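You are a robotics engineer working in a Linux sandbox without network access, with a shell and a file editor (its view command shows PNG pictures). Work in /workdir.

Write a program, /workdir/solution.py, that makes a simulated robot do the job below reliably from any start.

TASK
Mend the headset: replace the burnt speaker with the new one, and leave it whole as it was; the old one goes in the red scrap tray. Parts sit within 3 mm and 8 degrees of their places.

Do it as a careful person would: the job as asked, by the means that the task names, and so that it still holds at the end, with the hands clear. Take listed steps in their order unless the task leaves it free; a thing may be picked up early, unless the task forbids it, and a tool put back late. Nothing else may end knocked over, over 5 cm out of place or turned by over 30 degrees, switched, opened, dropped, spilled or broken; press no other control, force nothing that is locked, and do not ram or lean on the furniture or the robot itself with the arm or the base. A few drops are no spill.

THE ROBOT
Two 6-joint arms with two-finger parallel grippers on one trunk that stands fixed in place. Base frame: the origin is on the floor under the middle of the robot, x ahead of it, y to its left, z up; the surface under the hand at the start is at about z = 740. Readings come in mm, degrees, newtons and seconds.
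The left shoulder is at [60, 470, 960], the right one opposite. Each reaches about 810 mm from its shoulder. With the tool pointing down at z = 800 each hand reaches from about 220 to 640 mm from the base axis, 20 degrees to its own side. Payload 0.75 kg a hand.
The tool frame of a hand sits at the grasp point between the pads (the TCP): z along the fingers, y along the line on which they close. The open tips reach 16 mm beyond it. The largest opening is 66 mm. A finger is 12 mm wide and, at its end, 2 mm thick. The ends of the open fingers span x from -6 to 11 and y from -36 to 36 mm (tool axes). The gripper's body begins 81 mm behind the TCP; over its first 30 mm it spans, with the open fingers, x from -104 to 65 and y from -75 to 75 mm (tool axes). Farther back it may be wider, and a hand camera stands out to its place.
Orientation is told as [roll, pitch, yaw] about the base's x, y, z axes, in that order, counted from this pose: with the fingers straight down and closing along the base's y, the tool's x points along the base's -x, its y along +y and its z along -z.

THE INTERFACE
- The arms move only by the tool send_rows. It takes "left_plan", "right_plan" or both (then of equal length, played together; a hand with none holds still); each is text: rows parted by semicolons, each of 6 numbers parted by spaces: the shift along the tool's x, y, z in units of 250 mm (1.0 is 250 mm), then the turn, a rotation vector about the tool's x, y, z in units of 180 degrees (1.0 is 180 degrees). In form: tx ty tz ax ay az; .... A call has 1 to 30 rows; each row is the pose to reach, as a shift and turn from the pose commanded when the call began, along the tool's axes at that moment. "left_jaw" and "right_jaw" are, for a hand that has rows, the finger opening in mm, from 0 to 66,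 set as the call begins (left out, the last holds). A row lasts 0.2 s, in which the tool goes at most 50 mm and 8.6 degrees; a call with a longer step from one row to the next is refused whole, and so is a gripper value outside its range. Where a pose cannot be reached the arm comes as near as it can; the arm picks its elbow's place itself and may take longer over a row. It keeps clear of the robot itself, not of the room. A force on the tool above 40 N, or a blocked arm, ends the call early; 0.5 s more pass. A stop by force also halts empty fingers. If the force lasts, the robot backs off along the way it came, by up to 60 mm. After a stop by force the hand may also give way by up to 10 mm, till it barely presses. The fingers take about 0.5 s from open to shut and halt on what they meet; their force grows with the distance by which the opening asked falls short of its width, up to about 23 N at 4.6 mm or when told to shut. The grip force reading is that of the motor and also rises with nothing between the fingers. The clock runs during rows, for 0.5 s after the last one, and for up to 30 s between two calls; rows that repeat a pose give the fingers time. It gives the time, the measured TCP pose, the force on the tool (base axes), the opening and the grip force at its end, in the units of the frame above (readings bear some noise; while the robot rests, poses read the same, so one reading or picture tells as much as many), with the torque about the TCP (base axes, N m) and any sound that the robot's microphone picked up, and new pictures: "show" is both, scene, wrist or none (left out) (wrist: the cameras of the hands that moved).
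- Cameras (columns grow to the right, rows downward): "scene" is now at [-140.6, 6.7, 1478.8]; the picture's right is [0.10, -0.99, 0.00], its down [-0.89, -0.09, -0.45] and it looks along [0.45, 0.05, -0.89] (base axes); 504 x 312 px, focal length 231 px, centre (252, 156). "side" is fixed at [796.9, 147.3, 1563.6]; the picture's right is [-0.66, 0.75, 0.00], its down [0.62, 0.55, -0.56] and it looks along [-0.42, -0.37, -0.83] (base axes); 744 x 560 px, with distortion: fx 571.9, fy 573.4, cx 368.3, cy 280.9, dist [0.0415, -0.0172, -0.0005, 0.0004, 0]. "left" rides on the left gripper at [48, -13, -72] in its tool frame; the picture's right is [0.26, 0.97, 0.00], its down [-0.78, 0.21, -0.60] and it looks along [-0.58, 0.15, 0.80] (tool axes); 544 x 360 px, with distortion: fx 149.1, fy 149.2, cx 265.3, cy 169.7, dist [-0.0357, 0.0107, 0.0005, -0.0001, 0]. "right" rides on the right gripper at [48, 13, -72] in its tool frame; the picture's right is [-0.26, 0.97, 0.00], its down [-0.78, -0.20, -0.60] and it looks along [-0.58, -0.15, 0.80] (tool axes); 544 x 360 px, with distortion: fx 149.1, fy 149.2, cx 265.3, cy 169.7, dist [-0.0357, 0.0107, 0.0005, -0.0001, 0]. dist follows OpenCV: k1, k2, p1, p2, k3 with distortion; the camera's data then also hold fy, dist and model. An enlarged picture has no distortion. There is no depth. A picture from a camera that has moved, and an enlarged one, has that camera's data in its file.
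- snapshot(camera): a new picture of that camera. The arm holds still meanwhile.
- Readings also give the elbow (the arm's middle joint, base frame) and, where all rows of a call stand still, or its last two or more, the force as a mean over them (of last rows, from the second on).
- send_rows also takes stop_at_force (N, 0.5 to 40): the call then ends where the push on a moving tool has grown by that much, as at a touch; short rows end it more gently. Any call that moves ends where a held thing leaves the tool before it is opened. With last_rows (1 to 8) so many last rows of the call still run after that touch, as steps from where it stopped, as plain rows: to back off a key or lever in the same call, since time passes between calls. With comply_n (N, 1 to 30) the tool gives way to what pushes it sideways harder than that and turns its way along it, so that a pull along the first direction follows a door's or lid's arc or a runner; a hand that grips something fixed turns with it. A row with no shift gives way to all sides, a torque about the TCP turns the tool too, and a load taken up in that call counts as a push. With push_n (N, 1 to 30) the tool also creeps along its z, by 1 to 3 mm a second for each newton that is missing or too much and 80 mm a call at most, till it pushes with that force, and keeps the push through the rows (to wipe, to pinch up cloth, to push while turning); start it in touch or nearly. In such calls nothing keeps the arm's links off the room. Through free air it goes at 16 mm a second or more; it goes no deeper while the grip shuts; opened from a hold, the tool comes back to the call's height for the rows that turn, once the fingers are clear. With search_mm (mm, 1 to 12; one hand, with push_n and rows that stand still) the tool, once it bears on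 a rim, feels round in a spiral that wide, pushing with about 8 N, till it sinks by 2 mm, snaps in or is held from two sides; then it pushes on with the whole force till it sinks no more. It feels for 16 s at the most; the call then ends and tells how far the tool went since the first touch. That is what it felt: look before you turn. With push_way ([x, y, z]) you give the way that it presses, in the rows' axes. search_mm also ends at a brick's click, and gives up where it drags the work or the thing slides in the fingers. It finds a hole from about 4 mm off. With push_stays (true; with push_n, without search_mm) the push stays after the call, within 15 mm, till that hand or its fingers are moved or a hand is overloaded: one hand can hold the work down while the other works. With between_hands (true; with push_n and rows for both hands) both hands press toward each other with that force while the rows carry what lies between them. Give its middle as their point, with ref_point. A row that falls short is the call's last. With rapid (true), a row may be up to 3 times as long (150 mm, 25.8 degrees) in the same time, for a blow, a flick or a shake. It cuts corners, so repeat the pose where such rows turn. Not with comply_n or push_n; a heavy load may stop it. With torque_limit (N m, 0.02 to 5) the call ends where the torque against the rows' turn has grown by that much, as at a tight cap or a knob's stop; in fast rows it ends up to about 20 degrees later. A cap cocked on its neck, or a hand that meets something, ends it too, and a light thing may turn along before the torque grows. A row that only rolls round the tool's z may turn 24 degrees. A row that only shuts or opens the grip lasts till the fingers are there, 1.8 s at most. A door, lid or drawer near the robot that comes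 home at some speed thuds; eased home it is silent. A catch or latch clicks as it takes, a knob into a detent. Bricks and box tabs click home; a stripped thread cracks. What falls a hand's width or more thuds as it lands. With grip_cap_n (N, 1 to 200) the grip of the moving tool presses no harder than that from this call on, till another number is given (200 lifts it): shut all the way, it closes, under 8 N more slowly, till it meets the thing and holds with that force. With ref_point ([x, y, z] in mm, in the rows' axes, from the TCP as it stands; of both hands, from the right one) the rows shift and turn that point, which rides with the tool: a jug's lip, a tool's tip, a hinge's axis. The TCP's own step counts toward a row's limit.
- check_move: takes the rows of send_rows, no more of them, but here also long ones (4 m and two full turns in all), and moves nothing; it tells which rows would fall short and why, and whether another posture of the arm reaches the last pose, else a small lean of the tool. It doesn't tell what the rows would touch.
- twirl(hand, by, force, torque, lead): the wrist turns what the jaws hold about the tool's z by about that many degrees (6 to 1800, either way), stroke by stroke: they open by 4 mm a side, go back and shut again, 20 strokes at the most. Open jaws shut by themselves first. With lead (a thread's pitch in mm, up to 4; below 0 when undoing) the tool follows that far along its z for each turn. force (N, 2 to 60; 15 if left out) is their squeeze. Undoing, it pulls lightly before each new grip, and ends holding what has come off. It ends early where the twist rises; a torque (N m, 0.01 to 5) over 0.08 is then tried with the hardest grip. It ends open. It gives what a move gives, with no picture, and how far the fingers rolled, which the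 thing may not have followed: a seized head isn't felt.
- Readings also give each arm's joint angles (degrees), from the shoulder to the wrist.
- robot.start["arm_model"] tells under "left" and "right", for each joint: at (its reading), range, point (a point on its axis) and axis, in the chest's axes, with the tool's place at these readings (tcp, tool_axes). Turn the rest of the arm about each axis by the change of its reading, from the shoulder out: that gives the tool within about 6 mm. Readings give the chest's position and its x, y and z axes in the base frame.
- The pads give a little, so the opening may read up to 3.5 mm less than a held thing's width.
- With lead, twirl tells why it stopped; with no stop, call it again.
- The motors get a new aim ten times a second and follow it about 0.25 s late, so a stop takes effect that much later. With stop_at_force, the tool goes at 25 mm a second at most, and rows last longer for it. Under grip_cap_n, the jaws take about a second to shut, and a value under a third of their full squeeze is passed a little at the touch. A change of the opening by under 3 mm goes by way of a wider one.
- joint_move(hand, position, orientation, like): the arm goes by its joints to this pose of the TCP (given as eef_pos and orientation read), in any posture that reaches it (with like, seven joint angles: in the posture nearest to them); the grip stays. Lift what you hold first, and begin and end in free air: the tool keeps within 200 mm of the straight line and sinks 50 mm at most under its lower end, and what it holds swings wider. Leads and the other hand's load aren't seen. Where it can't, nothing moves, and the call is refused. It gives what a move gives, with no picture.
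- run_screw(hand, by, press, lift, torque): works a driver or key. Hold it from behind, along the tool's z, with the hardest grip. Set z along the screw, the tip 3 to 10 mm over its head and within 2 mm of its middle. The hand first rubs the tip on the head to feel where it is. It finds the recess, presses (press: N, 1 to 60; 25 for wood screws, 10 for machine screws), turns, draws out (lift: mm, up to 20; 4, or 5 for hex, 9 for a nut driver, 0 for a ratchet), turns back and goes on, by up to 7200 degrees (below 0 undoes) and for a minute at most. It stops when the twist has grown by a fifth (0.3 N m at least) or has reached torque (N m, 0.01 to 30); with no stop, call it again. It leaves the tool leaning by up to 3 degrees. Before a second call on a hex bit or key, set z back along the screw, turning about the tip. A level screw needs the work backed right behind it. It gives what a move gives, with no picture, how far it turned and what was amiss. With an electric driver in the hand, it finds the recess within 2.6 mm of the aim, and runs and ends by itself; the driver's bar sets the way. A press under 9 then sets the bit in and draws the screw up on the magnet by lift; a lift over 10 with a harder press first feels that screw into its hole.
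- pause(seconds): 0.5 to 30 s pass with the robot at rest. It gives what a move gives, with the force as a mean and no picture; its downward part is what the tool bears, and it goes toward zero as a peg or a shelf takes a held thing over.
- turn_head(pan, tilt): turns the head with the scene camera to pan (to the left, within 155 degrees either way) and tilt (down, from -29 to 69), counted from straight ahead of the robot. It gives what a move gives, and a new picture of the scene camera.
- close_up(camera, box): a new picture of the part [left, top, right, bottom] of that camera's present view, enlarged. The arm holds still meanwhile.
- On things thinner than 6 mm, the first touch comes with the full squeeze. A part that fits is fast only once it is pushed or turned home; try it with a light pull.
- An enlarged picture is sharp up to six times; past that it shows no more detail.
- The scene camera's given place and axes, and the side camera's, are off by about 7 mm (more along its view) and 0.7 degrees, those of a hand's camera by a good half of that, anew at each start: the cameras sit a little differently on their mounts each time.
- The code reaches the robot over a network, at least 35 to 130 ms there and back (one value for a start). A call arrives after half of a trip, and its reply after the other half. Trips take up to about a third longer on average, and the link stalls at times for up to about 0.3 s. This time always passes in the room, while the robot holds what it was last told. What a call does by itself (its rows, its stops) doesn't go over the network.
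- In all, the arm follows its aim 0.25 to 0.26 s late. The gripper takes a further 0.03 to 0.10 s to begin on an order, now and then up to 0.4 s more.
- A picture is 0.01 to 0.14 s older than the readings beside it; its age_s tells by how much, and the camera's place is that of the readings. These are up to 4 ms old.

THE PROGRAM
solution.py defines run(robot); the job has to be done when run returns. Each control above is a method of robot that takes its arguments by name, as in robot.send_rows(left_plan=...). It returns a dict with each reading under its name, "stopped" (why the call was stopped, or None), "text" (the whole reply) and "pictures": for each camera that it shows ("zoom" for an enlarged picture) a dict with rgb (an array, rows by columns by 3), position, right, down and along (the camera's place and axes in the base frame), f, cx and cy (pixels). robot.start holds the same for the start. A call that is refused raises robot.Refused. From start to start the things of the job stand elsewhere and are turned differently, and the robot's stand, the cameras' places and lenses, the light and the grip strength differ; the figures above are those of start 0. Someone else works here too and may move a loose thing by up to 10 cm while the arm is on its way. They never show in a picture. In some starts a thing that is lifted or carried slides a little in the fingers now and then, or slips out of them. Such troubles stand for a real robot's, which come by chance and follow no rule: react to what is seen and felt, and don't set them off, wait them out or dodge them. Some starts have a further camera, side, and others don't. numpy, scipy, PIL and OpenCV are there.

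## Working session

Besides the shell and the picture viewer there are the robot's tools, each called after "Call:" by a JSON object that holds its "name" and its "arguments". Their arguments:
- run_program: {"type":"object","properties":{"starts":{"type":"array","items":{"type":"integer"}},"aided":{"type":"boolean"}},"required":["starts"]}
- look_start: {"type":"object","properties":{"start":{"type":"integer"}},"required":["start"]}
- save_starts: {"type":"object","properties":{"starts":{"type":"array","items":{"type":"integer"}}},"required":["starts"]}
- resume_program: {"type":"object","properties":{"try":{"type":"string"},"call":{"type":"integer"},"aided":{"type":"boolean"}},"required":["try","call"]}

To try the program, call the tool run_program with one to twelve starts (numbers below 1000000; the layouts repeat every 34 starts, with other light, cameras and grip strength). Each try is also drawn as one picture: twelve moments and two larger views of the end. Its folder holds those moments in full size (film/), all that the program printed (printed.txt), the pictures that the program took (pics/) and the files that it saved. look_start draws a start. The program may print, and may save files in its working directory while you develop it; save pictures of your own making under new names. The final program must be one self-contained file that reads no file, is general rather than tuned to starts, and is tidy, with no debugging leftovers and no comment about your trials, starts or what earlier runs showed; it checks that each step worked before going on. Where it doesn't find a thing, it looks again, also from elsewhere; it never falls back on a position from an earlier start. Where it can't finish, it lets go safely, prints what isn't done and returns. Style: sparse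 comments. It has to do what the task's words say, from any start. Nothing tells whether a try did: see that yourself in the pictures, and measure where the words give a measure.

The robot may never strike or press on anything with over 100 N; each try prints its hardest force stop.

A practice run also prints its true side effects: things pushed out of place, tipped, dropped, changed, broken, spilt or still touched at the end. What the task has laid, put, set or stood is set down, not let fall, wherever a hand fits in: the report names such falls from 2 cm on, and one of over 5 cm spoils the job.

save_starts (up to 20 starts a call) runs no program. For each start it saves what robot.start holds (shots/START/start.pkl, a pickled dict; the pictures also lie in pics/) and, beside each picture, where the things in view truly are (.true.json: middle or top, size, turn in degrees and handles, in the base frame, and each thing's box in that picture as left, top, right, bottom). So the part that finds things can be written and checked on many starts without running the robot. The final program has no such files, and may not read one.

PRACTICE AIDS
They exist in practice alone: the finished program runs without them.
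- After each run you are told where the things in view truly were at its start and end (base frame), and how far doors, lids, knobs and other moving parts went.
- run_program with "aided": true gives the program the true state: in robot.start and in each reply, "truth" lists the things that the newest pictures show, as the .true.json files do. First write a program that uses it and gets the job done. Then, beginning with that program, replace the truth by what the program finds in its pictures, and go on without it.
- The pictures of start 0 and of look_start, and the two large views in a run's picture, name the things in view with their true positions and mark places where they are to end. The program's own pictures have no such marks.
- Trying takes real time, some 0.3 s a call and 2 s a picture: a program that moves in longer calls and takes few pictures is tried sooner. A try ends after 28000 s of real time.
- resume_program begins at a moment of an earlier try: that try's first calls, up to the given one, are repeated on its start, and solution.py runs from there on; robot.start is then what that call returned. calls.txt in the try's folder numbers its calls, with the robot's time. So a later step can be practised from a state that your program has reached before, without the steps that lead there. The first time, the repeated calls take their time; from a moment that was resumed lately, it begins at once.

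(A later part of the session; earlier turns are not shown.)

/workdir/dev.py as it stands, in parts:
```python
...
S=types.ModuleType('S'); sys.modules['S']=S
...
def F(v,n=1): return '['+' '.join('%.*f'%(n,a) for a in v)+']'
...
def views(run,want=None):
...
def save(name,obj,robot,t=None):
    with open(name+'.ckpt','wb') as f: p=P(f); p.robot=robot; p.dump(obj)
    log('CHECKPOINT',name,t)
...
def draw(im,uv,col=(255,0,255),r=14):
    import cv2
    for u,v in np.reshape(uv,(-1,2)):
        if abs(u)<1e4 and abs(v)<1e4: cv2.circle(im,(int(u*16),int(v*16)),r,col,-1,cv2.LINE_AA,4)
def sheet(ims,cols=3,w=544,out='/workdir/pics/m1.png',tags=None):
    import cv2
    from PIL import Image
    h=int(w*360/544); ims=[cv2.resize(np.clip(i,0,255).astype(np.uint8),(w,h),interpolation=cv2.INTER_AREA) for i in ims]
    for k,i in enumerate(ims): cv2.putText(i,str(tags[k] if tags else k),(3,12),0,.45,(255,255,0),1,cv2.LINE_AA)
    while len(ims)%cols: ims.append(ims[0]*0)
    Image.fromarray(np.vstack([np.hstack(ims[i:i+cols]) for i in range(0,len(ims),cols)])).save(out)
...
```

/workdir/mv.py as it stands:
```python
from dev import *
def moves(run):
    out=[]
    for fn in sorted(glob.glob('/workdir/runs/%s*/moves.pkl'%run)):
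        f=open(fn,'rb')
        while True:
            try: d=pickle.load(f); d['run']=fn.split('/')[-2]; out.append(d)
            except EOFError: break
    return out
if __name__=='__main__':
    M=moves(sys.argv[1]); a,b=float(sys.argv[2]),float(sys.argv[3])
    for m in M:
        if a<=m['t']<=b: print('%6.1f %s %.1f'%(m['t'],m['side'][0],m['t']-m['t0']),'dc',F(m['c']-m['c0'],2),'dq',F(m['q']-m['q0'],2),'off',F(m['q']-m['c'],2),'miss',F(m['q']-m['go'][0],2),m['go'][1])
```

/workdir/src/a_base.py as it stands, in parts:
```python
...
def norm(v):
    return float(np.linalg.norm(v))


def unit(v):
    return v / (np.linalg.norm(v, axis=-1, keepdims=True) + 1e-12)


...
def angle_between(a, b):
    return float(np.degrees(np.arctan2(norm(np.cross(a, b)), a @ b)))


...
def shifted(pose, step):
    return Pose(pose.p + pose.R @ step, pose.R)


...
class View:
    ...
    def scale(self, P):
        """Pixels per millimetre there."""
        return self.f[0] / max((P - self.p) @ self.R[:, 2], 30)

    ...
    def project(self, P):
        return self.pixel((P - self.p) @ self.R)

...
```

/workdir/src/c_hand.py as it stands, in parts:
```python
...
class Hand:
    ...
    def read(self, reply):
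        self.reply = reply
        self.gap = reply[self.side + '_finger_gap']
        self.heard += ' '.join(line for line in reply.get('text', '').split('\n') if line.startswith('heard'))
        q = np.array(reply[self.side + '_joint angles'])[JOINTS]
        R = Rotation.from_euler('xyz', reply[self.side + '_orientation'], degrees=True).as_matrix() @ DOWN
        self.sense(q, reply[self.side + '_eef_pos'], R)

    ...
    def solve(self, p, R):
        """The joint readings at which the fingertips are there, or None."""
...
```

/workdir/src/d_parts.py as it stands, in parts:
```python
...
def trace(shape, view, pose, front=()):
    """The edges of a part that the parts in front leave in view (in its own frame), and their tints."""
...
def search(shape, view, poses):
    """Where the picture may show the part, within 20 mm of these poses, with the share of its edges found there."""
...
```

```bash
cd /workdir && sed -n 342,470p runs/044_start0/dev.txt | grep -v -E "zoom|  fit HELD" | sed -E 's/ +/ /g' | cut -c1-120
```

```text
 198.4 !! heard: pop
 198.4 l go [-24.3 24.1 793.9] miss [8.8 -14.3 31.3] f-18.8 F[0 -1 -0]
 199.3 l go [-24.3 24.1 825.2] miss [0.9 -0.9 0.2] f0.0 
 199.3 work -> True
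 200.1 l go [-23.4 23.3 830.4] miss [-0.8 0.1 -1.1] 
 200.1 INSERT
 201.1 l go [63.3 93.4 814.5] miss [6.4 7.2 0.3] 
 202.1 l go [138.0 177.8 809.5] miss [4.9 8.5 -2.1] 
 202.9 l go [138.0 177.8 801.6] miss [-0.2 0.7 -0.1] 
 202.9 look #44 0.56 jump [0.4 1.0 -0.8]
 202.9 held [3.7 0.3 3.3] [136.9 181.4 795.6] t[13.2 11.2] y-0.2 TRUE [137 180 794] t23 y-85.0
 202.9 fit RACK_TOP [134.1 118.6 764.6] t[0.2 0.0] y-0.0 d [0.6 3.0 0.0] q0.83
 202.9 CLOSE_IN
 206.0 l go [141.0 179.1 802.4] miss [0.8 0.4 1.2] 
 206.8 l go [138.0 178.6 793.4] miss [0.5 0.6 0.6] 
 206.8 held [3.4 -0.0 3.0] [137.5 179.6 789.6] t[3.3 0.3] y-0.6 TRUE [137 179 788] t6 y-83.0
 206.8 fit RACK_TOP [134.4 118.1 764.8] t[0.2 -0.0] y0.1 d [0.3 -0.5 0.2] q0.81
 208.3 l go [141.4 179.1 802.2] miss [0.9 0.9 1.1] 
 209.2 l go [138.4 178.5 793.2] miss [0.7 0.6 0.7] 
 209.2 held [3.3 -0.0 3.0] [138.3 179.6 789.6] t[0.9 1.0] y-0.9 TRUE [137 179 788] t4 y-84.0
 209.2 fit RACK_TOP [134.6 118.0 765.2] t[0.1 -0.0] y0.1 d [0.2 -0.1 0.4] q0.80
 210.3 l glide [-2.5 -1.3 -6.4] miss [-0.2 -0.4 -0.1] at [136.4 177.5 787.4]
 211.1 l glide [-1.5 0.1 -4.9] miss [-0.1 0.5 0.3] at [134.9 178.2 782.8]
 211.1 held [3.2 0.0 3.2] [134.1 178.1 778.2] t[1.6 1.7] y-0.9 TRUE [133 178 777] t4 y-84.0
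 211.1 fit RACK_TOP [134.1 117.9 765.2] t[0.0 -0.1] y0.2 d [-0.5 -0.1 -0.0] q0.79
 212.3 l go [140.6 179.2 802.5] miss [2.2 0.5 2.0] 
 213.1 l go [137.6 178.6 793.5] miss [0.9 1.0 0.7] 
 213.1 held [3.3 0.1 3.1] [137.9 179.6 789.5] t[-1.2 -0.7] y-1.1 TRUE [137 180 788] t1 y-84.0
 213.1 fit RACK_TOP [134.3 117.8 765.4] t[0.1 -0.1] y0.1 d [0.2 -0.1 0.2] q0.83
 214.6 l glide [-2.7 -1.4 -6.5] miss [-0.4 -0.8 -0.6] at [135.3 177.4 787.1]
 215.5 l glide [-1.3 0.5 -4.4] miss [-0.3 0.2 0.2] at [133.8 178.1 782.8]
 215.5 held [3.2 -0.0 3.3] [133.5 178.0 778.1] t[-0.1 -0.0] y-1.0 TRUE [132 179 776] t1 y-83.0
 215.5 fit RACK_TOP [134.2 117.9 765.7] t[-0.0 -0.2] y0.2 d [-0.1 0.1 0.3] q0.78
 216.6 l glide [-0.0 -0.0 -2.8] miss [-0.5 0.5 -0.6] at [133.3 178.6 779.4]
 217.4 l glide [-0.0 -0.0 -2.7] miss [0.3 -0.7 2.0] at [133.6 177.9 778.7]
 218.2 l glide [-0.0 -0.0 -2.5] miss [0.5 -0.4 2.4] at [134.0 177.5 778.6]
 219.0 l glide [-0.0 -0.0 -2.5] miss [0.7 -0.4 2.5] at [134.8 177.1 778.6]
 219.0 lowered, short 9.9
 219.0 held [3.4 -0.0 3.1] [134.0 177.2 774.0] t[2.3 2.1] y-0.9 TRUE [132 178 772] t5 y-83.0
 219.0 fit RACK_TOP [134.2 118.0 765.7] t[-0.1 -0.3] y0.2 d [-0.1 0.1 -0.0] q0.78
 221.4 l go [134.2 177.1 788.2] miss [-0.3 -0.9 0.2] 
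 222.3 l go [134.2 177.1 808.2] miss [-0.2 0.0 0.5] 
 222.3 look #52 0.77 jump [-1.1 2.2 -1.5]
 222.3 held [3.3 -0.0 3.1] [132.7 179.5 802.7] t[1.3 0.9] y-0.7 TRUE [132 178 802] t4 y-83.0
 222.3 fit RACK_TOP [134.6 119.4 763.8] t[0.2 -0.4] y0.3 d [0.4 1.4 -1.8] q0.84
 222.3 CLOSE_IN
 224.2 l go [141.3 180.4 801.2] miss [-0.5 1.9 -1.1] 
 225.0 l go [138.1 180.0 792.2] miss [0.2 0.3 0.6] 
 225.0 held [3.4 0.0 2.9] [137.6 180.5 788.4] t[0.2 -0.1] y-0.7 TRUE [137 179 788] t2 y-83.0
 225.0 fit RACK_TOP [134.6 119.5 763.7] t[0.2 -0.4] y0.4 d [0.1 0.1 -0.1] q0.80
 226.5 l glide [-2.2 -0.7 -6.7] miss [0.4 0.8 -0.6] at [136.6 180.4 785.4]
 227.4 l glide [-2.2 -1.1 -4.4] miss [-0.3 -1.0 0.6] at [134.1 178.4 781.6]
 227.4 held [3.4 -0.0 2.8] [133.6 178.1 777.2] t[0.6 0.2] y-0.8 TRUE [133 177 777] t2 y-83.0
 227.4 fit RACK_TOP [134.5 119.5 763.8] t[0.1 -0.5] y0.4 d [-0.2 0.1 0.1] q0.77
 228.7 l go [141.1 180.5 801.0] miss [0.1 1.5 -0.1] 
 229.6 l go [138.0 180.0 792.0] miss [0.9 0.2 0.2] 
 229.6 held [3.4 0.0 2.8] [138.0 180.2 787.7] t[-0.5 -1.2] y-0.9 TRUE [137 179 787] t1 y-83.0
 229.6 fit RACK_TOP [134.7 119.4 763.7] t[0.1 -0.5] y0.5 d [0.2 -0.1 -0.1] q0.80
 230.8 l glide [-2.9 -0.6 -6.2] miss [0.6 0.2 1.1] at [136.5 179.8 787.1]
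 231.8 l glide [-2.3 -0.5 -6.1] miss [-0.2 -0.4 -0.0] at [134.0 179.0 781.0]
 231.8 held [3.4 0.1 2.7] [133.4 179.3 776.4] t[-0.3 -0.3] y-0.7 TRUE [132 178 776] t1 y-83.0
 231.8 fit RACK_TOP [134.5 119.7 763.7] t[0.1 -0.5] y0.4 d [-0.2 0.3 -0.0] q0.74
 233.1 l glide [-0.0 -0.0 -2.8] miss [-0.4 -0.2 -0.6] at [133.6 178.8 777.6]
 233.9 l glide [-0.0 -0.0 -2.7] miss [0.3 0.1 2.1] at [133.9 178.9 777.0]
 234.7 l glide [-0.0 -0.0 -2.6] miss [0.4 -0.1 1.9] at [134.3 178.8 776.4]
 235.5 l glide [-0.0 -0.0 -2.4] miss [0.5 0.3 1.7] at [134.8 179.1 775.6]
 235.5 lowered, short 8.9
 235.5 held [3.2 0.0 3.1] [134.4 178.6 771.1] t[-0.6 -1.1] y-0.5 TRUE [133 177 771] t1 y-83.0
 235.5 fit RACK_TOP [134.4 120.0 763.7] t[0.1 -0.6] y0.5 d [-0.1 0.3 -0.0] q0.81
 237.6 l go [134.2 178.7 785.3] miss [0.6 -0.1 0.8] 
 238.5 l go [134.2 178.7 805.3] miss [0.6 0.3 1.4] 
 238.5 look #59 0.72 jump [-0.9 0.1 -0.2]
 238.5 held [3.2 0.0 3.3] [134.1 178.9 801.9] t[-2.6 -2.8] y-0.4 TRUE [133 177 802] t1 y-82.0
 238.5 fit RACK_TOP [134.6 119.3 763.7] t[0.1 -0.6] y0.3 d [0.2 -0.7 0.0] q0.84
 238.5 CLOSE_IN
 240.4 l go [140.9 180.8 801.2] miss [-1.4 0.1 -1.2] 
 241.3 l go [137.7 180.3 792.2] miss [0.1 0.3 0.2] 
 241.3 held [3.3 0.1 3.0] [136.9 180.3 787.9] t[0.7 -0.6] y-0.5 TRUE [137 178 788] t2 y-83.0
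 241.3 fit RACK_TOP [134.1 119.3 763.1] t[0.1 -0.6] y0.3 d [-0.5 0.0 -0.6] q0.82
 242.6 l glide [-2.5 -0.8 -6.9] miss [-0.3 -0.4 -0.8] at [135.0 179.3 784.6]
 243.4 l glide [-1.5 0.2 -4.2] miss [-0.1 0.3 0.7] at [133.4 179.7 781.1]
 243.4 held [3.2 0.1 3.1] [133.0 179.9 776.5] t[1.3 0.1] y-0.5 TRUE [132 178 777] t2 y-83.0
 243.4 fit RACK_TOP [134.1 119.7 763.1] t[0.0 -0.6] y0.3 d [-0.1 0.4 -0.0] q0.77
 244.9 l glide [-0.0 -0.0 -3.0] miss [-0.4 0.2 -0.8] at [132.9 179.9 777.4]
 245.7 l glide [-0.0 -0.0 -2.8] miss [0.3 -0.4 2.1] at [133.3 179.5 776.6]
 246.5 l glide [-0.0 -0.0 -2.6] miss [0.5 -0.6 2.5] at [133.8 178.9 776.5]
 247.3 l glide [-0.0 -0.0 -2.6] miss [0.1 -0.2 2.5] at [133.9 178.7 776.5]
```

```bash
cd /workdir && grep -n -B3 -A2 "lowered, short [5-9]" runs/044_start0/dev.txt | grep -E "zoom" | tr -s ' ' | cut -d' ' -f4 | tr '\n' ' '; cat > ov2.py <<'E'
"""ov2.py COLS W HALF run:idx,idx  -> crops round the held pin's tip with overlays of all fits"""
from dev import *
import cv2
cols=int(sys.argv[1]); w=int(sys.argv[2]); half=float(sys.argv[3]); ims=[];tags=[]
for a in sys.argv[4:]:
    r,ks=a.split(':'); ks=[int(k) for k in ks.split(',')]
    for d in views(r,lambda d:d['k'] in ks):
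        v=d['view']; im=(255*(v.rgb.clip(0,255)/255)**1.).astype(np.uint8)
        held=max([f for f in d['fits'] if f[0]=='HELD_PIN'],key=lambda f:f[2]); fits=[held]+[f for f in d['fits'] if f[0]!='HELD_PIN']
        P=S.shifted(held[1],-10*S.UP).p; c=v.project(P); z=w/2/(half*v.scale(P))
        M=np.array([[z,0,w/2-z*c[0]],[0,z,w*180/544-z*c[1]]]); im=cv2.warpAffine(im,M,(w,int(w*360/544)),flags=cv2.INTER_CUBIC)
        v.free[:]=1
        for f,col in zip(fits,[(0,255,0),(255,0,255),(255,255,0),(0,255,255)]*3):
            e=S.trace(eval('S.'+f[0]),v,f[1])[0]
            if len(e): draw(im,v.project(e[:,0]@f[1].R.T+f[1].p)@M[:,:2].T+M[:,2],col,16)
        ims.append(im); tags.append(f"{r[-10:]}:{d['k']} "+' '.join('%.2f'%f[2] for f in fits))
sheet(ims,cols,w,tags=tags)
E
python3 ov2.py 3 520 16 044_start0:50,51,57,58,62,63
```

```text
#29 #51 #58 #78 #89 #96 
```

View /workdir/pics/m1.png

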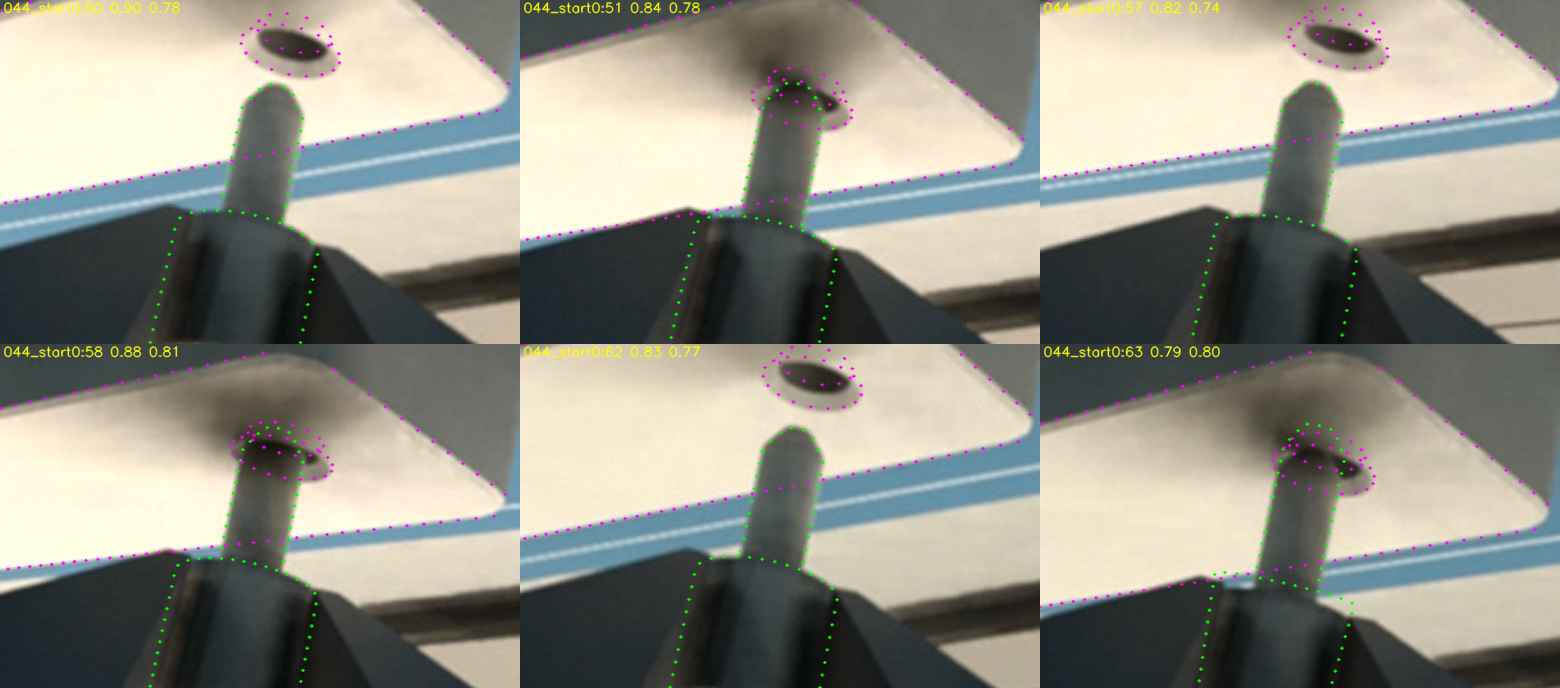

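```bash
cd /workdir && cat > ins.py <<'E'
"""ins.py RUN: pin insertion attempts"""
from dev import *
import re
def nums(s): return np.array([float(x) for x in re.findall(r'-?\d+\.?\d*',s)])
for run in sorted(glob.glob('runs/%s*'%sys.argv[1])):
    if not os.path.exists(run+'/views.pkl'): continue
    V={d['k']:d for d in views(run,lambda d:any(f[0]=='HELD_PIN' for f in d['fits']))}
    L=open(run+'/dev.txt').read().split('\n'); last=None; pend=None; at=[]
    def off(k):
        d=V[k]; h=max([f for f in d['fits'] if f[0]=='HELD_PIN'],key=lambda f:f[2]); g=[f for f in d['fits'] if f[0]!='HELD_PIN'][-1]
        tip=S.shifted(h[1],-15.4*S.UP).p
        holes=[S.shifted(g[1],x).p for x in (S.RACK_HOLES if g[0]=='RACK_TOP' else S.CORNERS-3.45*S.UP)]
        o=min((tip-x for x in holes),key=S.norm); f=S.unit(-d['pose'].R[:,0]*[1,1,0]); A=np.array([f,np.cross(S.UP,f),S.UP])
        tr=min([t for t in d['truth'] or [] if 'pin' in t[0]],key=lambda t:S.norm(t[1]-tip),default=None)
        return A@o,A,g[0][:4],tr,d['pose'].p,S.angle_between(h[1].R[:,2],g[1].R[:,2])
    for l in L:
        m=re.search(r'zoom #(\d+)',l)
        if m and 'headzoom' not in l:
            k=int(m[1])
            if pend is not None and k in V:
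                o,A,_,tr,_,tilt=off(k); print(pend,'after',F(o),'tilt %.0f'%tilt,tr and F(tr[1],0))
            elif pend: print(pend)
            pend=None; last=k; at=[]
        if 'glide' in l: at.append(nums(l.split(' at ')[1]))
        if 'lowered' in l and last in V and at:
            o,A,kind,tr,p,tilt=off(last); path=[o+A@(a-p) for a in at]
            near=next((x for x in path if x[2]<.5),path[-1])
            pend='%s #%d %s before %s contact %s short %4.1f'%(run[-7:],last,kind,F(o),F(near[:2]),nums(l.split('short')[1])[0])
E
python3 ins.py 044
```

```text
_start0 #28 RACK before [-1.0 0.2 1.8] contact [-0.8 -0.4] short  6.9 after [2.4 -0.4 -3.9] tilt 8 [134 57 769]
_start0 #33 RACK before [-0.5 -0.3 3.2] contact [-0.4 -0.4] short  0.4 after [1.1 -0.1 -10.2] tilt 2 [134 57 763]
_start0 #50 RACK before [-0.4 -0.3 3.0] contact [-0.9 -0.1] short  9.9 after [0.1 -0.4 -1.0] tilt 3 [132 178 772]
_start0 #57 RACK before [0.1 -0.8 3.1] contact [0.3 -0.8] short  8.9 after [1.6 -0.4 -2.0] tilt 1 [133 177 771]
_start0 #62 RACK before [-0.7 -0.4 3.9] contact [-0.8 -0.3] short 10.4 after [0.0 -0.7 -2.6] tilt 16 [132 178 772]
_start0 #71 RACK before [6.3 1.3 0.2] contact [6.1 1.4] short  1.2 after [-5.7 0.1 -9.3] tilt 18 [135 176 763]
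_start0 #77 RACK before [-0.2 -0.1 3.7] contact [-1.1 -0.4] short  8.2 after [2.2 -0.7 -2.5] tilt 1 [132 179 771]
_start0 #88 RACK before [2.1 0.3 4.6] contact [1.2 0.3] short  8.2 after [2.7 -0.5 -2.5] tilt 1 [132 179 771]
_start0 #95 RACK before [-0.7 0.3 2.8] contact [-0.9 -0.4] short  9.4 after [4.1 -0.3 -1.0] tilt 1 [130 181 772]Traceback (most recent call last):
  File "/workdir/ins.py", line 26, in <module>
    o,A,kind,tr,p,tilt=off(last); path=[o+A@(a-p) for a in at]
                       ~~~^^^^^^
  File "/workdir/ins.py", line 10, in off
    d=V[k]; h=max([f for f in d['fits'] if f[0]=='HELD_PIN'],key=lambda f:f[2]); g=[f for f in d['fits'] if f[0]!='HELD_PIN'][-1]
                                                                                   ~~~~~~~~~~~~~~~~~~~~~~~~~~~~~~~~~~~~~~~~~~^^^^
IndexError: list index out of range
```

```bash
cd /workdir && sed -i "s/V={d\['k'\]:d for d in views(run,lambda d:any(f\[0\]=='HELD_PIN' for f in d\['fits'\]))}/V={d['k']:d for d in views(run,lambda d:any(f[0]=='HELD_PIN' for f in d['fits']) and d['fits'][-1][0]!='HELD_PIN')}/" ins.py; python3 ins.py 044 | tail -n +10; python3 ov2.py 3 520 16 044_start0:29,72,78,88,89,96
```

```text
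start11 #46 RACK before [0.3 -0.6 3.0] contact [-0.5 -0.9] short  2.1 after [1.6 -0.5 -8.6] tilt 1 [134 136 764]
start11 #56 RACK before [0.2 -0.1 1.9] contact [0.3 -0.3] short  1.7 after [6.3 -0.2 -10.2] tilt 15 [134 176 762]
start11 #71 RACK before [-0.7 0.8 1.7] contact [-0.4 0.6] short  1.3 after [4.6 -0.1 -10.0] tilt 12 [134 57 763]
start11 #82 RACK before [-1.3 0.2 0.8] contact [-0.2 0.1] short  1.0 after [3.8 -0.4 -10.0] tilt 11 [134 57 763]
start11 #87 RACK before [-0.8 0.0 3.0] contact [-0.6 -0.3] short  1.1 after [3.5 -0.2 -9.9] tilt 11 [134 57 762]
start11 #94 RACK before [0.4 0.3 2.7] contact [-0.4 0.0] short  1.5 after [4.9 0.1 -10.0] tilt 13 [134 56 763]
start11 #101 RACK before [-0.9 -0.1 2.4] contact [-1.2 -0.1] short  1.4 after [3.0 0.2 -9.9] tilt 10 [134 57 763]
start11 #115 RACK before [-0.5 0.1 3.0] contact [-1.6 0.3] short  1.2 after [0.8 0.2 -10.1] tilt 2 [134 97 763]
start12 #26 RACK before [0.5 -0.2 2.9] contact [0.1 -0.1] short  0.8 after [2.7 0.3 -10.3] tilt 8 [134 97 763]
start12 #36 RACK before [-0.3 0.2 3.4] contact [-0.6 0.3] short  0.8 after [-3.7 -0.2 -12.0] tilt 21 [134 57 762]
start12 #46 RACK before [-1.4 0.0 4.1] contact [-3.4 -0.1] short  3.5 after [-3.0 -0.4 -6.9] tilt 1 [131 59 768]
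start12 #66 RACK before [0.3 0.1 3.6] contact [0.3 0.2] short  8.9 after [0.2 -0.0 -1.4] tilt 3 [135 56 770]
start12 #77 RACK before [-0.5 -1.3 2.0] contact [-0.1 -0.9] short  9.4 after [-0.2 -0.6 -1.4] tilt 1 [134 56 770]
start12 #87 RACK before [-1.1 -0.0 3.2] contact [-1.9 -0.9] short  1.5 after [4.0 -0.1 -8.7] tilt 15 [134 57 763]
start12 #101 RACK before [-0.2 -0.0 3.0] contact [-0.4 0.1] short  0.7 after [2.2 0.3 -9.6] tilt 9 [134 177 763]
start12 #114 RACK before [-0.5 -0.1 2.5] contact [-0.8 -0.4] short  1.1 after [-0.2 -0.4 -9.1] tilt 4 [135 136 763]
start12 #171 PLAT before [-0.7 -0.6 3.6] contact [-0.5 -1.2] short  5.8 after [1.7 -0.3 -4.6] tilt 7 [24 24 777]
start12 #180 PLAT before [-0.4 0.6 2.9] contact [-0.3 -0.4] short  4.5 after [1.0 -0.1 -6.4] tilt 1 [-22 24 774]
start12 #193 PLAT before [0.4 -0.0 3.5] contact [-1.0 0.1] short  5.4 after [-0.9 -0.5 -5.3] tilt 2 [-23 -22 775]
start12 #202 PLAT before [-0.4 -0.2 4.1] contact [-0.1 0.3] short  5.0 after [5.7 0.4 -5.9] tilt 16 [24 -23 775]
_start2 #24 RACK before [-0.6 0.4 2.6] contact [0.1 -0.3] short  1.1 after [3.5 0.1 -9.9] tilt 10 [134 137 762]
_start2 #29 RACK before [0.3 0.4 3.4] contact [-0.4 -0.5] short  0.7 after [-0.1 -0.2 -10.1] tilt 0 [134 137 763]
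_start2 #45 RACK before [0.3 0.4 2.6] contact [0.1 0.3] short  1.1 after [-1.3 -0.4 -8.6] tilt 1 [134 57 763]
_start2 #57 RACK before [-0.2 -0.1 2.8] contact [0.1 -0.3] short  0.5 after [2.4 -0.1 -8.7] tilt 13 [134 177 763]
_start2 #72 RACK before [0.2 0.4 3.6] contact [-0.6 -0.1] short  2.1 after [3.9 0.2 -9.6] tilt 10 [134 97 763]
_start2 #145 PLAT before [-0.9 -0.5 4.1] contact [-0.3 0.2] short  5.1 after [-1.5 -0.2 -5.4] tilt 3 [25 24 775]
_start2 #156 PLAT before [-0.6 0.1 2.8] contact [-0.9 -0.2] short  5.3 after [-0.4 -0.4 -5.5] tilt 0 [-22 25 775]
_start2 #171 PLAT before [0.2 0.1 3.1] contact [-0.9 0.3] short  1.4
_start2 #181 PLAT before [-0.6 0.1 2.2] contact [-0.4 -0.0] short  5.5 after [2.5 0.5 -4.9] tilt 8 [24 -23 776]
_start5 #24 RACK before [0.2 0.7 2.8] contact [-0.5 0.4] short  1.4 after [4.9 0.5 -9.9] tilt 12 [134 57 762]
_start5 #31 RACK before [-0.1 1.0 3.0] contact [-0.3 0.1] short  1.4 after [4.8 0.7 -10.1] tilt 12 [134 57 762]
_start5 #38 RACK before [-0.6 0.7 1.8] contact [-0.7 -0.1] short  1.2 after [1.6 -0.0 -10.1] tilt 1 [134 57 763]
_start5 #50 RACK before [0.4 0.1 3.7] contact [-0.5 -1.1] short  1.1 after [3.5 -0.4 -11.3] tilt 1 [134 97 763]
_start5 #56 RACK before [0.7 0.6 3.7] contact [0.0 -0.8] short  0.7 after [3.3 -0.0 -11.1] tilt 1 [135 97 762]
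_start5 #72 RACK before [0.5 -0.1 3.3] contact [-0.5 -1.3] short  0.6 after [2.1 -0.2 -11.5] tilt 2 [134 177 763]
_start5 #91 RACK before [-0.6 0.5 3.0] contact [-0.7 -0.4] short  0.7 after [4.5 0.3 -10.0] tilt 14 [134 137 762]
_start5 #96 RACK before [0.2 0.4 2.8] contact [-0.6 -0.2] short  1.0 after [4.6 0.3 -9.6] tilt 13 [135 137 762]
_start5 #101 RACK before [-0.2 0.3 3.4] contact [-0.8 -0.6] short  1.4 after [3.9 0.1 -9.5] tilt 12 [134 137 762]
_start5 #106 RACK before [0.1 0.1 3.1] contact [0.2 -0.7] short  1.7 after [3.1 0.0 -9.7] tilt 10 [134 137 762]
_start5 #113 RACK before [-0.4 0.3 3.2] contact [-0.5 -0.7] short  1.6 after [3.3 -0.0 -9.5] tilt 12 [134 137 762]
_start5 #122 RACK before [0.8 0.6 1.9] contact [0.3 -0.1] short  1.2 after [3.7 0.0 -9.8] tilt 9 [135 137 763]
_start5 #129 RACK before [-1.8 0.2 3.1] contact [-1.9 -0.6] short  1.1 after [3.1 -0.0 -9.7] tilt 11 [134 137 762]
_start8 #26 RACK before [0.3 -0.6 2.7] contact [0.2 0.0] short  1.5 after [3.8 -0.5 -10.1] tilt 7 [134 137 762]
_start8 #35 RACK before [0.0 -0.3 2.5] contact [-0.3 0.2] short  1.4 after [3.3 0.1 -10.8] tilt 7 [134 137 762]
_start8 #47 RACK before [0.9 -0.5 2.2] contact [-0.3 -0.4] short  1.5 after [2.9 -0.0 -10.5] tilt 2 [134 177 763]
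_start8 #64 RACK before [-1.2 -0.8 3.3] contact [0.2 -0.7] short  1.6 after [0.2 -0.3 -9.8] tilt 1 [134 57 763]
_start8 #79 RACK before [0.6 -0.6 3.0] contact [0.0 0.1] short 10.6 after [2.6 -0.0 -1.0] tilt 3 [135 95 771]
_start8 #86 RACK before [0.6 -0.4 3.6] contact [-0.4 -0.1] short  1.5 after [2.0 0.3 -9.8] tilt 3 [134 96 763]
```

View /workdir/pics/m1.png

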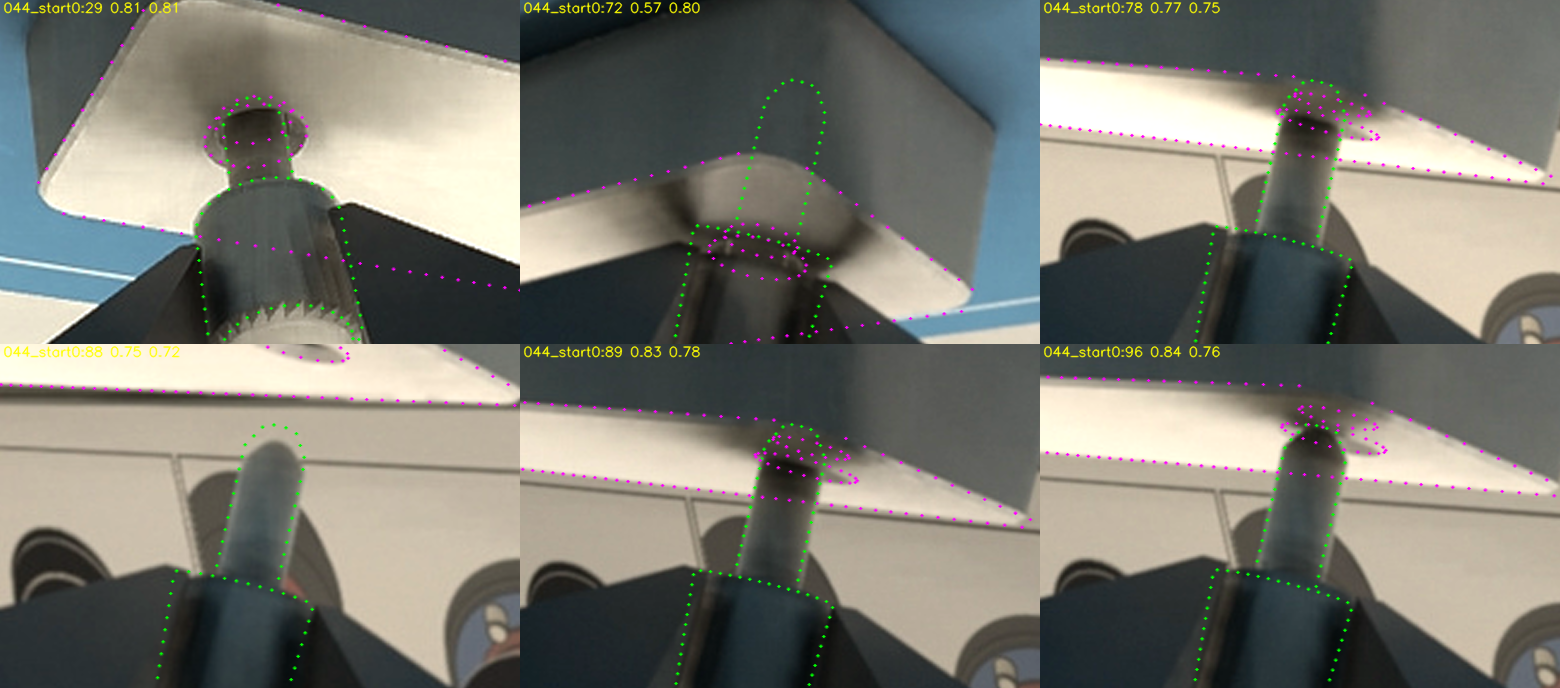

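```bash
cd /workdir && cat > pulls.py <<'E'
import re,glob,sys
for run in sorted(glob.glob('runs/%s*'%sys.argv[1])):
    try: L=open(run+'/dev.txt').read().split('\n')
    except OSError: continue
    part=plan=''; on=False; out=[]
    for i,l in enumerate(L):
        if 'CARRY' in l: part=l.split('CARRY ')[1].split(' call')[0]
        if ' plan ' in l: plan=' '.join(l.split()[2:3]+l.split()[5:9])
        if re.search(r'work 1 ',l): on=True; fs=[]; zs=[]; i0=i
        elif on and ' go ' in l and re.search(r' f-?\d',l):
            fs.append(abs(float(re.search(r' f(-?[\d.]+)',l)[1]))); zs.append(float(re.search(r'go \[\S+ \S+ (\S+)\]',l)[1]))
        elif on and ('work ->' in l or 'raised' in l):
            on=False; nxt=next((x for x in L[i:i+25] if ' held [' in x),''); t=re.search(r'TRUE .* t(\d+)',nxt)
            k=max(range(len(fs)),key=fs.__getitem__) if fs else 0
            if fs and (len(sys.argv)<3 or part==sys.argv[2]): print(run[-7:],i0,part,plan,'f%.0f'%max(fs),'rise %.1f'%(zs[k]-zs[0]),'LOST' if 'raised' in l else '',nxt and nxt.split('held ')[1].split('] ')[0],t and 't'+t[1])
E
python3 pulls.py 044 pin; sed -n 322,343p runs/044_start0/dev.txt | sed -E 's/ +/ /g' | cut -c1-110
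```

```text
_start0 162 pin right yaw 50 lean 23 f10 rise 11.3  [4.6 0.0 2.0 t7
_start0 322 pin left yaw -50 lean 24 f19 rise 14.6  [3.7 0.3 3.3 t23
start11 174 pin left yaw -110 lean 21 f7 rise 4.7 LOST  None
start11 296 pin left yaw -110 lean 28 f20 rise 13.6  [0.3 -0.5 2.5 t8
start11 411 pin left yaw -50 lean 20 f7 rise 11.6  [0.9 -0.2 4.0 t7
start11 503 pin left yaw -120 lean 27 f8 rise 9.2  [6.1 -0.1 1.6 t2
start11 831 pin left yaw -50 lean 23 f9 rise 10.3  [5.1 -0.1 1.4 t10
start12 157 pin left yaw -110 lean 23 f8 rise 9.2  [0.3 -0.0 4.9 t1
start12 273 pin left yaw -40 lean 28 f6 rise 9.8  [2.1 0.1 5.0 t7
start12 689 pin left yaw -120 lean 11 f8 rise 9.0  [2.6 0.0 2.7 t2
start12 814 pin left yaw -50 lean 19 f17 rise 9.1  [5.9 0.1 2.2 t20
_start2 161 pin left yaw -120 lean 19 f11 rise 9.5  [-0.0 -0.1 4.1 t2
_start2 296 pin left yaw -50 lean 24 f7 rise 8.2  [0.9 -0.0 3.4 t8
_start2 430 pin left yaw -120 lean 12 f9 rise 9.9  [3.8 -0.0 3.3 t1
_start2 517 pin left yaw -50 lean 15 f18 rise 9.5   None
_start2 569 pin left yaw -50 lean 19 f11 rise 6.4  [5.8 0.1 0.8 t6
_start5 161 pin left yaw -119 lean 23 f11 rise 11.7  [2.0 -0.2 2.9 t1
_start5 370 pin left yaw -50 lean 20 f7 rise 11.9  [1.5 -0.1 3.9 t8
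_start5 530 pin left yaw -130 lean 15 f7 rise 10.4  [4.8 -0.1 2.1 t1
_start5 642 pin left yaw -50 lean 19 f6 rise 3.8 LOST  None
_start5 682 pin left yaw -50 lean 11 f12 rise 6.8  [3.2 -0.1 3.0 t14
_start8 175 pin left yaw -120 lean 21 f8 rise 10.9  [1.6 -0.0 3.7 t1
_start8 343 pin left yaw -50 lean 20 f8 rise 9.4  [0.7 -0.0 2.9 t6
_start8 435 pin right yaw 60 lean 25 f6 rise 9.0  [0.4 0.5 3.6 t4
_start8 566 pin left yaw -50 lean 20 f12 rise 6.6  [5.6 0.1 0.9 t10
 183.6 grip 0 -> 7.6
 183.6 work 1 20
 184.4 l go [-24.3 24.1 779.3] miss [0.0 -0.2 -1.6] f-1.0 F[2 -3 -3]
 185.2 l go [-24.3 24.1 779.5] miss [0.2 0.0 0.1] f-2.6 F[1 -3 -3]
 185.9 l go [-24.3 24.1 781.4] miss [0.1 -0.1 -0.6] f-2.5 F[4 -6 -3]
 186.8 l go [-24.3 24.1 782.6] miss [0.2 -0.3 -0.4] f-3.1 F[0 1 -4]
 187.5 l go [-24.3 24.1 784.0] miss [0.0 -0.4 -1.0] f-3.5 F[2 -3 -4]
 188.3 l go [-24.3 24.1 784.8] miss [0.0 -0.4 -1.4] f-4.5 F[2 -1 -6]
 189.1 l go [-24.3 24.1 785.2] miss [0.2 -1.2 -0.6] f-5.9 F[2 -4 -6]
 189.8 l go [-24.3 24.1 786.4] miss [0.1 -1.2 -1.3] f-6.5 F[2 -2 -7]
 190.6 l go [-24.3 24.1 786.9] miss [0.2 -1.2 -0.9] f-7.8 F[0 1 -6]
 191.4 l go [-24.3 24.1 787.9] miss [0.3 -1.5 -1.2] f-8.7 F[2 -4 -8]
 192.2 l go [-24.3 24.1 788.5] miss [0.3 -1.7 -1.4] f-9.9 F[2 -4 -6]
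 193.0 l go [-24.3 24.1 788.9] miss [0.4 -2.1 -1.2] f-11.3 F[-0 -0 -9]
 193.7 l go [-24.3 24.1 789.5] miss [1.3 -3.5 -0.2] f-12.5 F[1 -3 -8]
 194.5 l go [-24.3 24.1 791.1] miss [1.2 -3.7 -1.5] f-12.6 F[2 -5 -10]
 195.3 l go [-24.3 24.1 791.4] miss [0.8 -3.3 -1.2] f-14.1 F[1 -2 -10]
 196.1 l go [-24.3 24.1 792.0] miss [0.9 -3.4 -1.3] f-15.3 F[2 -2 -11]
 196.8 l go [-24.3 24.1 792.5] miss [0.9 -3.5 -1.5] f-16.6 F[-1 -0 -10]
 197.6 l go [-24.3 24.1 792.8] miss [1.5 -4.1 -0.7] f-18.1 F[-1 -2 -8]
 198.4 !! heard: pop
 198.4 l go [-24.3 24.1 793.9] miss [8.8 -14.3 31.3] f-18.8 F[0 -1 -0]
```

```bash
cd /workdir && cat > pj.py <<'E'
from mv import *
M=moves(sys.argv[1]); a,b=float(sys.argv[2]),float(sys.argv[3])
for m in M:
    if a<=m['t']<=b:
        J=m['J']; off=m['c']-m['q']+S.SAG; tau=np.radians(off)*S.STIFFNESS
        Jr=np.r_[np.degrees(J[:3])/1000,J[3:]]; w=np.linalg.solve(Jr.T,tau); tan=S.unit(J[:3,0]); rad=np.cross(tan,S.UP)
        Fr=np.array(m['F'])
        print('%6.1f'%m['t'],m['go'][1],'lead',F(off,2),'model rad/tan/z',F([w[:3]@rad,w[:3]@tan,w[2]]),'M',F(w[3:],2),'read',F([-Fr@rad,-Fr@tan,-Fr[2]]),'q',F(m['q'][[1,2,4]],0))
E
python3 pj.py 044_start0 184 199.5 | sed -E 's/(-?[0-9]+\.[0-9])[0-9]{5,}/\1/'
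```

```text
 184.4 -1.0 lead [-0.05 -1.31 -0.01 0.13 0.21 -0.27] model rad/tan/z [21.8 -0.9 10.9] M [-2.80 -1.09 -0.54] read [3.4 -0.2 3.2] q [51 64 42]
 185.2 -2.6 lead [-0.01 -1.39 -0.04 0.00 -0.31 0.05] model rad/tan/z [23.8 -0.6 10.7] M [-3.27 -1.75 -0.40] read [3.1 -0.3 2.6] q [51 63 42]
 185.9 -2.4 lead [0.01 -1.33 0.05 -0.07 -0.00 0.29] model rad/tan/z [24.8 -0.4 10.5] M [-3.16 -1.95 -0.25] read [6.9 0.2 3.3] q [51 64 42]
 186.8 -3.0 lead [0.01 -1.49 -0.53 -0.12 -0.15 0.35] model rad/tan/z [10.9 0.1 12.1] M [-0.93 -0.71 0.02] read [-0.5 0.4 4.2] q [51 63 42]
 187.5 -3.4 lead [-0.00 -1.61 -0.18 -0.23 -0.14 0.32] model rad/tan/z [23.3 -0.1 12.6] M [-2.73 -2.05 -0.08] read [3.8 0.0 4.1] q [51 63 43]
 188.3 -4.4 lead [-0.00 -1.78 -0.28 -0.24 -0.21 0.32] model rad/tan/z [23.5 -0.1 13.9] M [-2.73 -2.03 -0.09] read [1.9 0.8 6.3] q [51 63 43]
 189.1 -5.8 lead [-0.05 -1.94 -0.35 -0.18 -0.27 0.23] model rad/tan/z [24.3 -0.3 15.2] M [-2.86 -1.91 -0.18] read [4.4 -0.3 6.0] q [51 63 43]
 189.8 -6.4 lead [-0.03 -2.00 -0.25 -0.11 -0.04 0.16] model rad/tan/z [27.8 -0.5 15.8] M [-3.28 -1.99 -0.29] read [3.0 0.3 7.3] q [51 64 42]
 190.6 -7.7 lead [-0.00 -2.19 -0.59 -0.25 -0.41 0.28] model rad/tan/z [22.1 -0.1 17.2] M [-2.40 -1.78 -0.07] read [-0.8 0.5 6.2] q [51 63 43]
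 191.4 -8.6 lead [-0.07 -2.39 -0.62 -0.11 -0.43 0.03] model rad/tan/z [24.7 -0.6 18.7] M [-2.88 -1.60 -0.34] read [4.8 -0.5 8.3] q [51 63 43]
 192.2 -9.8 lead [-0.19 -2.53 -0.46 -0.02 -0.37 0.03] model rad/tan/z [31.4 -1.1 19.7] M [-3.92 -1.96 -0.53] read [4.4 0.2 6.3] q [50 63 43]
 193.0 -11.2 lead [-0.17 -2.72 -0.95 -0.17 -0.43 0.14] model rad/tan/z [20.4 -0.5 21.6] M [-1.96 -1.15 -0.18] read [0.1 -0.3 9.3] q [50 63 42]
 193.7 -12.4 lead [-0.05 -2.95 -0.80 -0.11 -0.47 0.19] model rad/tan/z [29.2 -0.6 23.1] M [-3.27 -1.82 -0.35] read [3.0 -0.6 8.3] q [50 63 42]
 194.5 -12.6 lead [-0.07 -3.12 -0.42 -0.09 -0.36 0.05] model rad/tan/z [43.4 -1.1 24.0] M [-5.39 -2.99 -0.63] read [5.6 -0.6 10.2] q [50 63 42]
 195.3 -14.1 lead [-0.19 -3.25 -0.60 -0.20 -0.65 0.22] model rad/tan/z [41.1 -1.0 24.8] M [-5.06 -3.04 -0.47] read [1.8 -0.2 9.9] q [50 63 43]
 196.1 -15.3 lead [-0.18 -3.45 -0.66 -0.22 -0.81 0.33] model rad/tan/z [43.5 -1.0 26.1] M [-5.43 -3.29 -0.47] read [2.9 0.1 10.6] q [50 63 43]
 196.8 -16.6 lead [-0.21 -3.60 -0.89 -0.09 -0.81 -0.17] model rad/tan/z [39.0 -1.3 27.7] M [-4.78 -2.42 -0.68] read [0.1 -0.8 10.4] q [50 63 43]
 197.6 -18.1 lead [-0.19 -3.84 -0.83 -0.17 -1.04 -0.20] model rad/tan/z [45.8 -1.4 29.0] M [-5.81 -3.20 -0.73] read [1.7 -1.8 8.1] q [50 63 43]
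 198.4 -18.8 lead [-0.08 -1.59 -0.14 -0.17 -0.38 -0.05] model rad/tan/z [25.8 -0.5 10.4] M [-3.19 -2.11 -0.27] read [1.0 -0.3 0.5] q [48 62 42]
 199.3 0 lead [0.13 -0.97 -0.44 0.21 0.67 -0.23] model rad/tan/z [2.8 -0.2 8.8] M [0.30 0.81 -0.22] read [3.2 -0.2 1.9] q [47 62 47]
```

```bash
cd /workdir && cat plot.py | head -30; cat > pj2.py <<'E'
from mv import *
from plot import *
M=[m for m in moves('044')+moves('043') if m['go'][1] not in(None,'glide',0) and 5<m['gap']<9 or m['go'][1] not in(None,'glide',0) and m['go'][1]>0]
R=[]
for m in M:
    J=m['J']; off=m['c']-m['q']+S.SAG; lever=np.degrees(J[2])/1000
    R.append([*off[[1,2,4]],*lever[[1,2,4]],-m['F'][2],m['go'][1],int(m['run'].split('start')[1])])
R=np.array(R); np.save('/tmp/R.npy',R)
for lo,hi in((.35,.47),(.47,.52),(.52,.56),(.56,.7)):
    s=(abs(R[:,3])>lo)&(abs(R[:,3])<=hi); print('lever',lo,hi,s.sum())
    for a in np.arange(-4.5,4,.5):
        t=s&(R[:,0]>a)&(R[:,0]<=a+.5)
        if t.sum()>1: print('   lead %.2f n%d  model %.1f read %.1f+-%.1f  J4 lead %.2f J6 %.2f'%(R[t,0].mean(),t.sum(),(np.radians(R[t,0])*265/R[t,3]).mean(),R[t,6].mean(),R[t,6].std(),R[t,1].mean(),R[t,2].mean()))
E
python3 pj2.py
```

```text
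import cv2,numpy as np
from PIL import Image
COL=[(200,0,0),(0,130,0),(0,0,220),(200,120,0),(150,0,150),(0,150,150),(90,90,90)]
def panel(series,title='',w=500,h=380,lines=True):
    im=np.full((h,w,3),255,np.uint8)
    X=np.concatenate([np.asarray(s[0],float) for s in series]); Y=np.concatenate([np.asarray(s[1],float) for s in series])
    x0,x1,y0,y1=X.min(),X.max()+1e-9,Y.min(),Y.max()+1e-9
    fx=lambda x:(50+(np.asarray(x)-x0)/(x1-x0)*(w-60)); fy=lambda y:(h-25-(np.asarray(y)-y0)/(y1-y0)*(h-45))
    def ticks(a,b):
        s=10**np.floor(np.log10((b-a)/4)); s*=1 if (b-a)/s<9 else 2 if (b-a)/s<18 else 5
        return np.arange(np.ceil(a/s)*s,b,s)
    for t in ticks(x0,x1): cv2.line(im,(int(fx(t)),20),(int(fx(t)),h-25),(220,)*3); cv2.putText(im,'%.4g'%round(t,6),(int(fx(t))-10,h-8),0,.38,(0,0,0),1,cv2.LINE_AA)
    for t in ticks(y0,y1): cv2.line(im,(50,int(fy(t))),(w-10,int(fy(t))),(220,)*3); cv2.putText(im,'%.4g'%round(t,6),(2,int(fy(t))+4),0,.38,(0,0,0),1,cv2.LINE_AA)
    for k,s in enumerate(series):
        p=np.c_[fx(s[0]),fy(s[1])].round().astype(np.int32)
        if lines: cv2.polylines(im,[p],False,COL[k%7],1,cv2.LINE_AA)
        for q in p: cv2.circle(im,tuple(int(v) for v in q),2,COL[k%7],-1)
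    cv2.putText(im,title,(55,14),0,.5,(0,0,0),1,cv2.LINE_AA); return im
def grid(ps,cols,out='/workdir/pics/m1.png'):
    ps=list(ps)
    while len(ps)%cols: ps.append(ps[0]*0+255)
    Image.fromarray(np.vstack([np.hstack(ps[i:i+cols]) for i in range(0,len(ps),cols)])).save(out)
lever 0.35 0.47 0
lever 0.47 0.52 9
   lead -1.23 n7  model 11.3 read 5.9+-1.2  J4 lead -0.17 J6 -0.26
lever 0.52 0.56 61
   lead -1.71 n18  model 14.5 read 7.3+-0.6  J4 lead -0.39 J6 -0.33
   lead -1.23 n31  model 10.5 read 4.5+-1.3  J4 lead -0.12 J6 -0.09
   lead -0.73 n3  model 6.1 read 1.9+-0.2  J4 lead -0.45 J6 0.06
   lead 1.29 n6  model -10.9 read -4.7+-1.9  J4 lead 0.20 J6 0.32
   lead 1.58 n3  model -13.4 read -5.8+-0.5  J4 lead 0.73 J6 0.38
lever 0.56 0.7 324
   lead -3.73 n8  model 28.1 read 8.5+-1.2  J4 lead -0.70 J6 -0.63
   lead -3.25 n12  model 24.4 read 8.9+-1.0  J4 lead -0.58 J6 -0.60
   lead -2.72 n19  model 20.4 read 8.1+-0.8  J4 lead -0.49 J6 -0.49
   lead -2.20 n47  model 17.0 read 7.3+-0.8  J4 lead -0.32 J6 -0.26
   lead -1.75 n108  model 13.5 read 5.3+-1.5  J4 lead -0.17 J6 -0.15
   lead -1.32 n72  model 10.3 read 3.5+-1.1  J4 lead -0.07 J6 -0.02
   lead -0.76 n11  model 6.0 read 1.8+-2.1  J4 lead -0.37 J6 0.19
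   lead 0.32 n3  model -2.5 read -4.4+-1.2  J4 lead 0.38 J6 0.02
   lead 0.89 n8  model -7.0 read -2.4+-1.4  J4 lead 0.08 J6 -0.06
   lead 1.25 n24  model -9.7 read -5.6+-2.1  J4 lead 0.12 J6 0.16
   lead 1.66 n7  model -13.0 read -9.9+-2.4  J4 lead 0.47 J6 0.21
   lead 2.16 n4  model -17.4 read -14.3+-1.7  J4 lead 0.43 J6 -0.01
```

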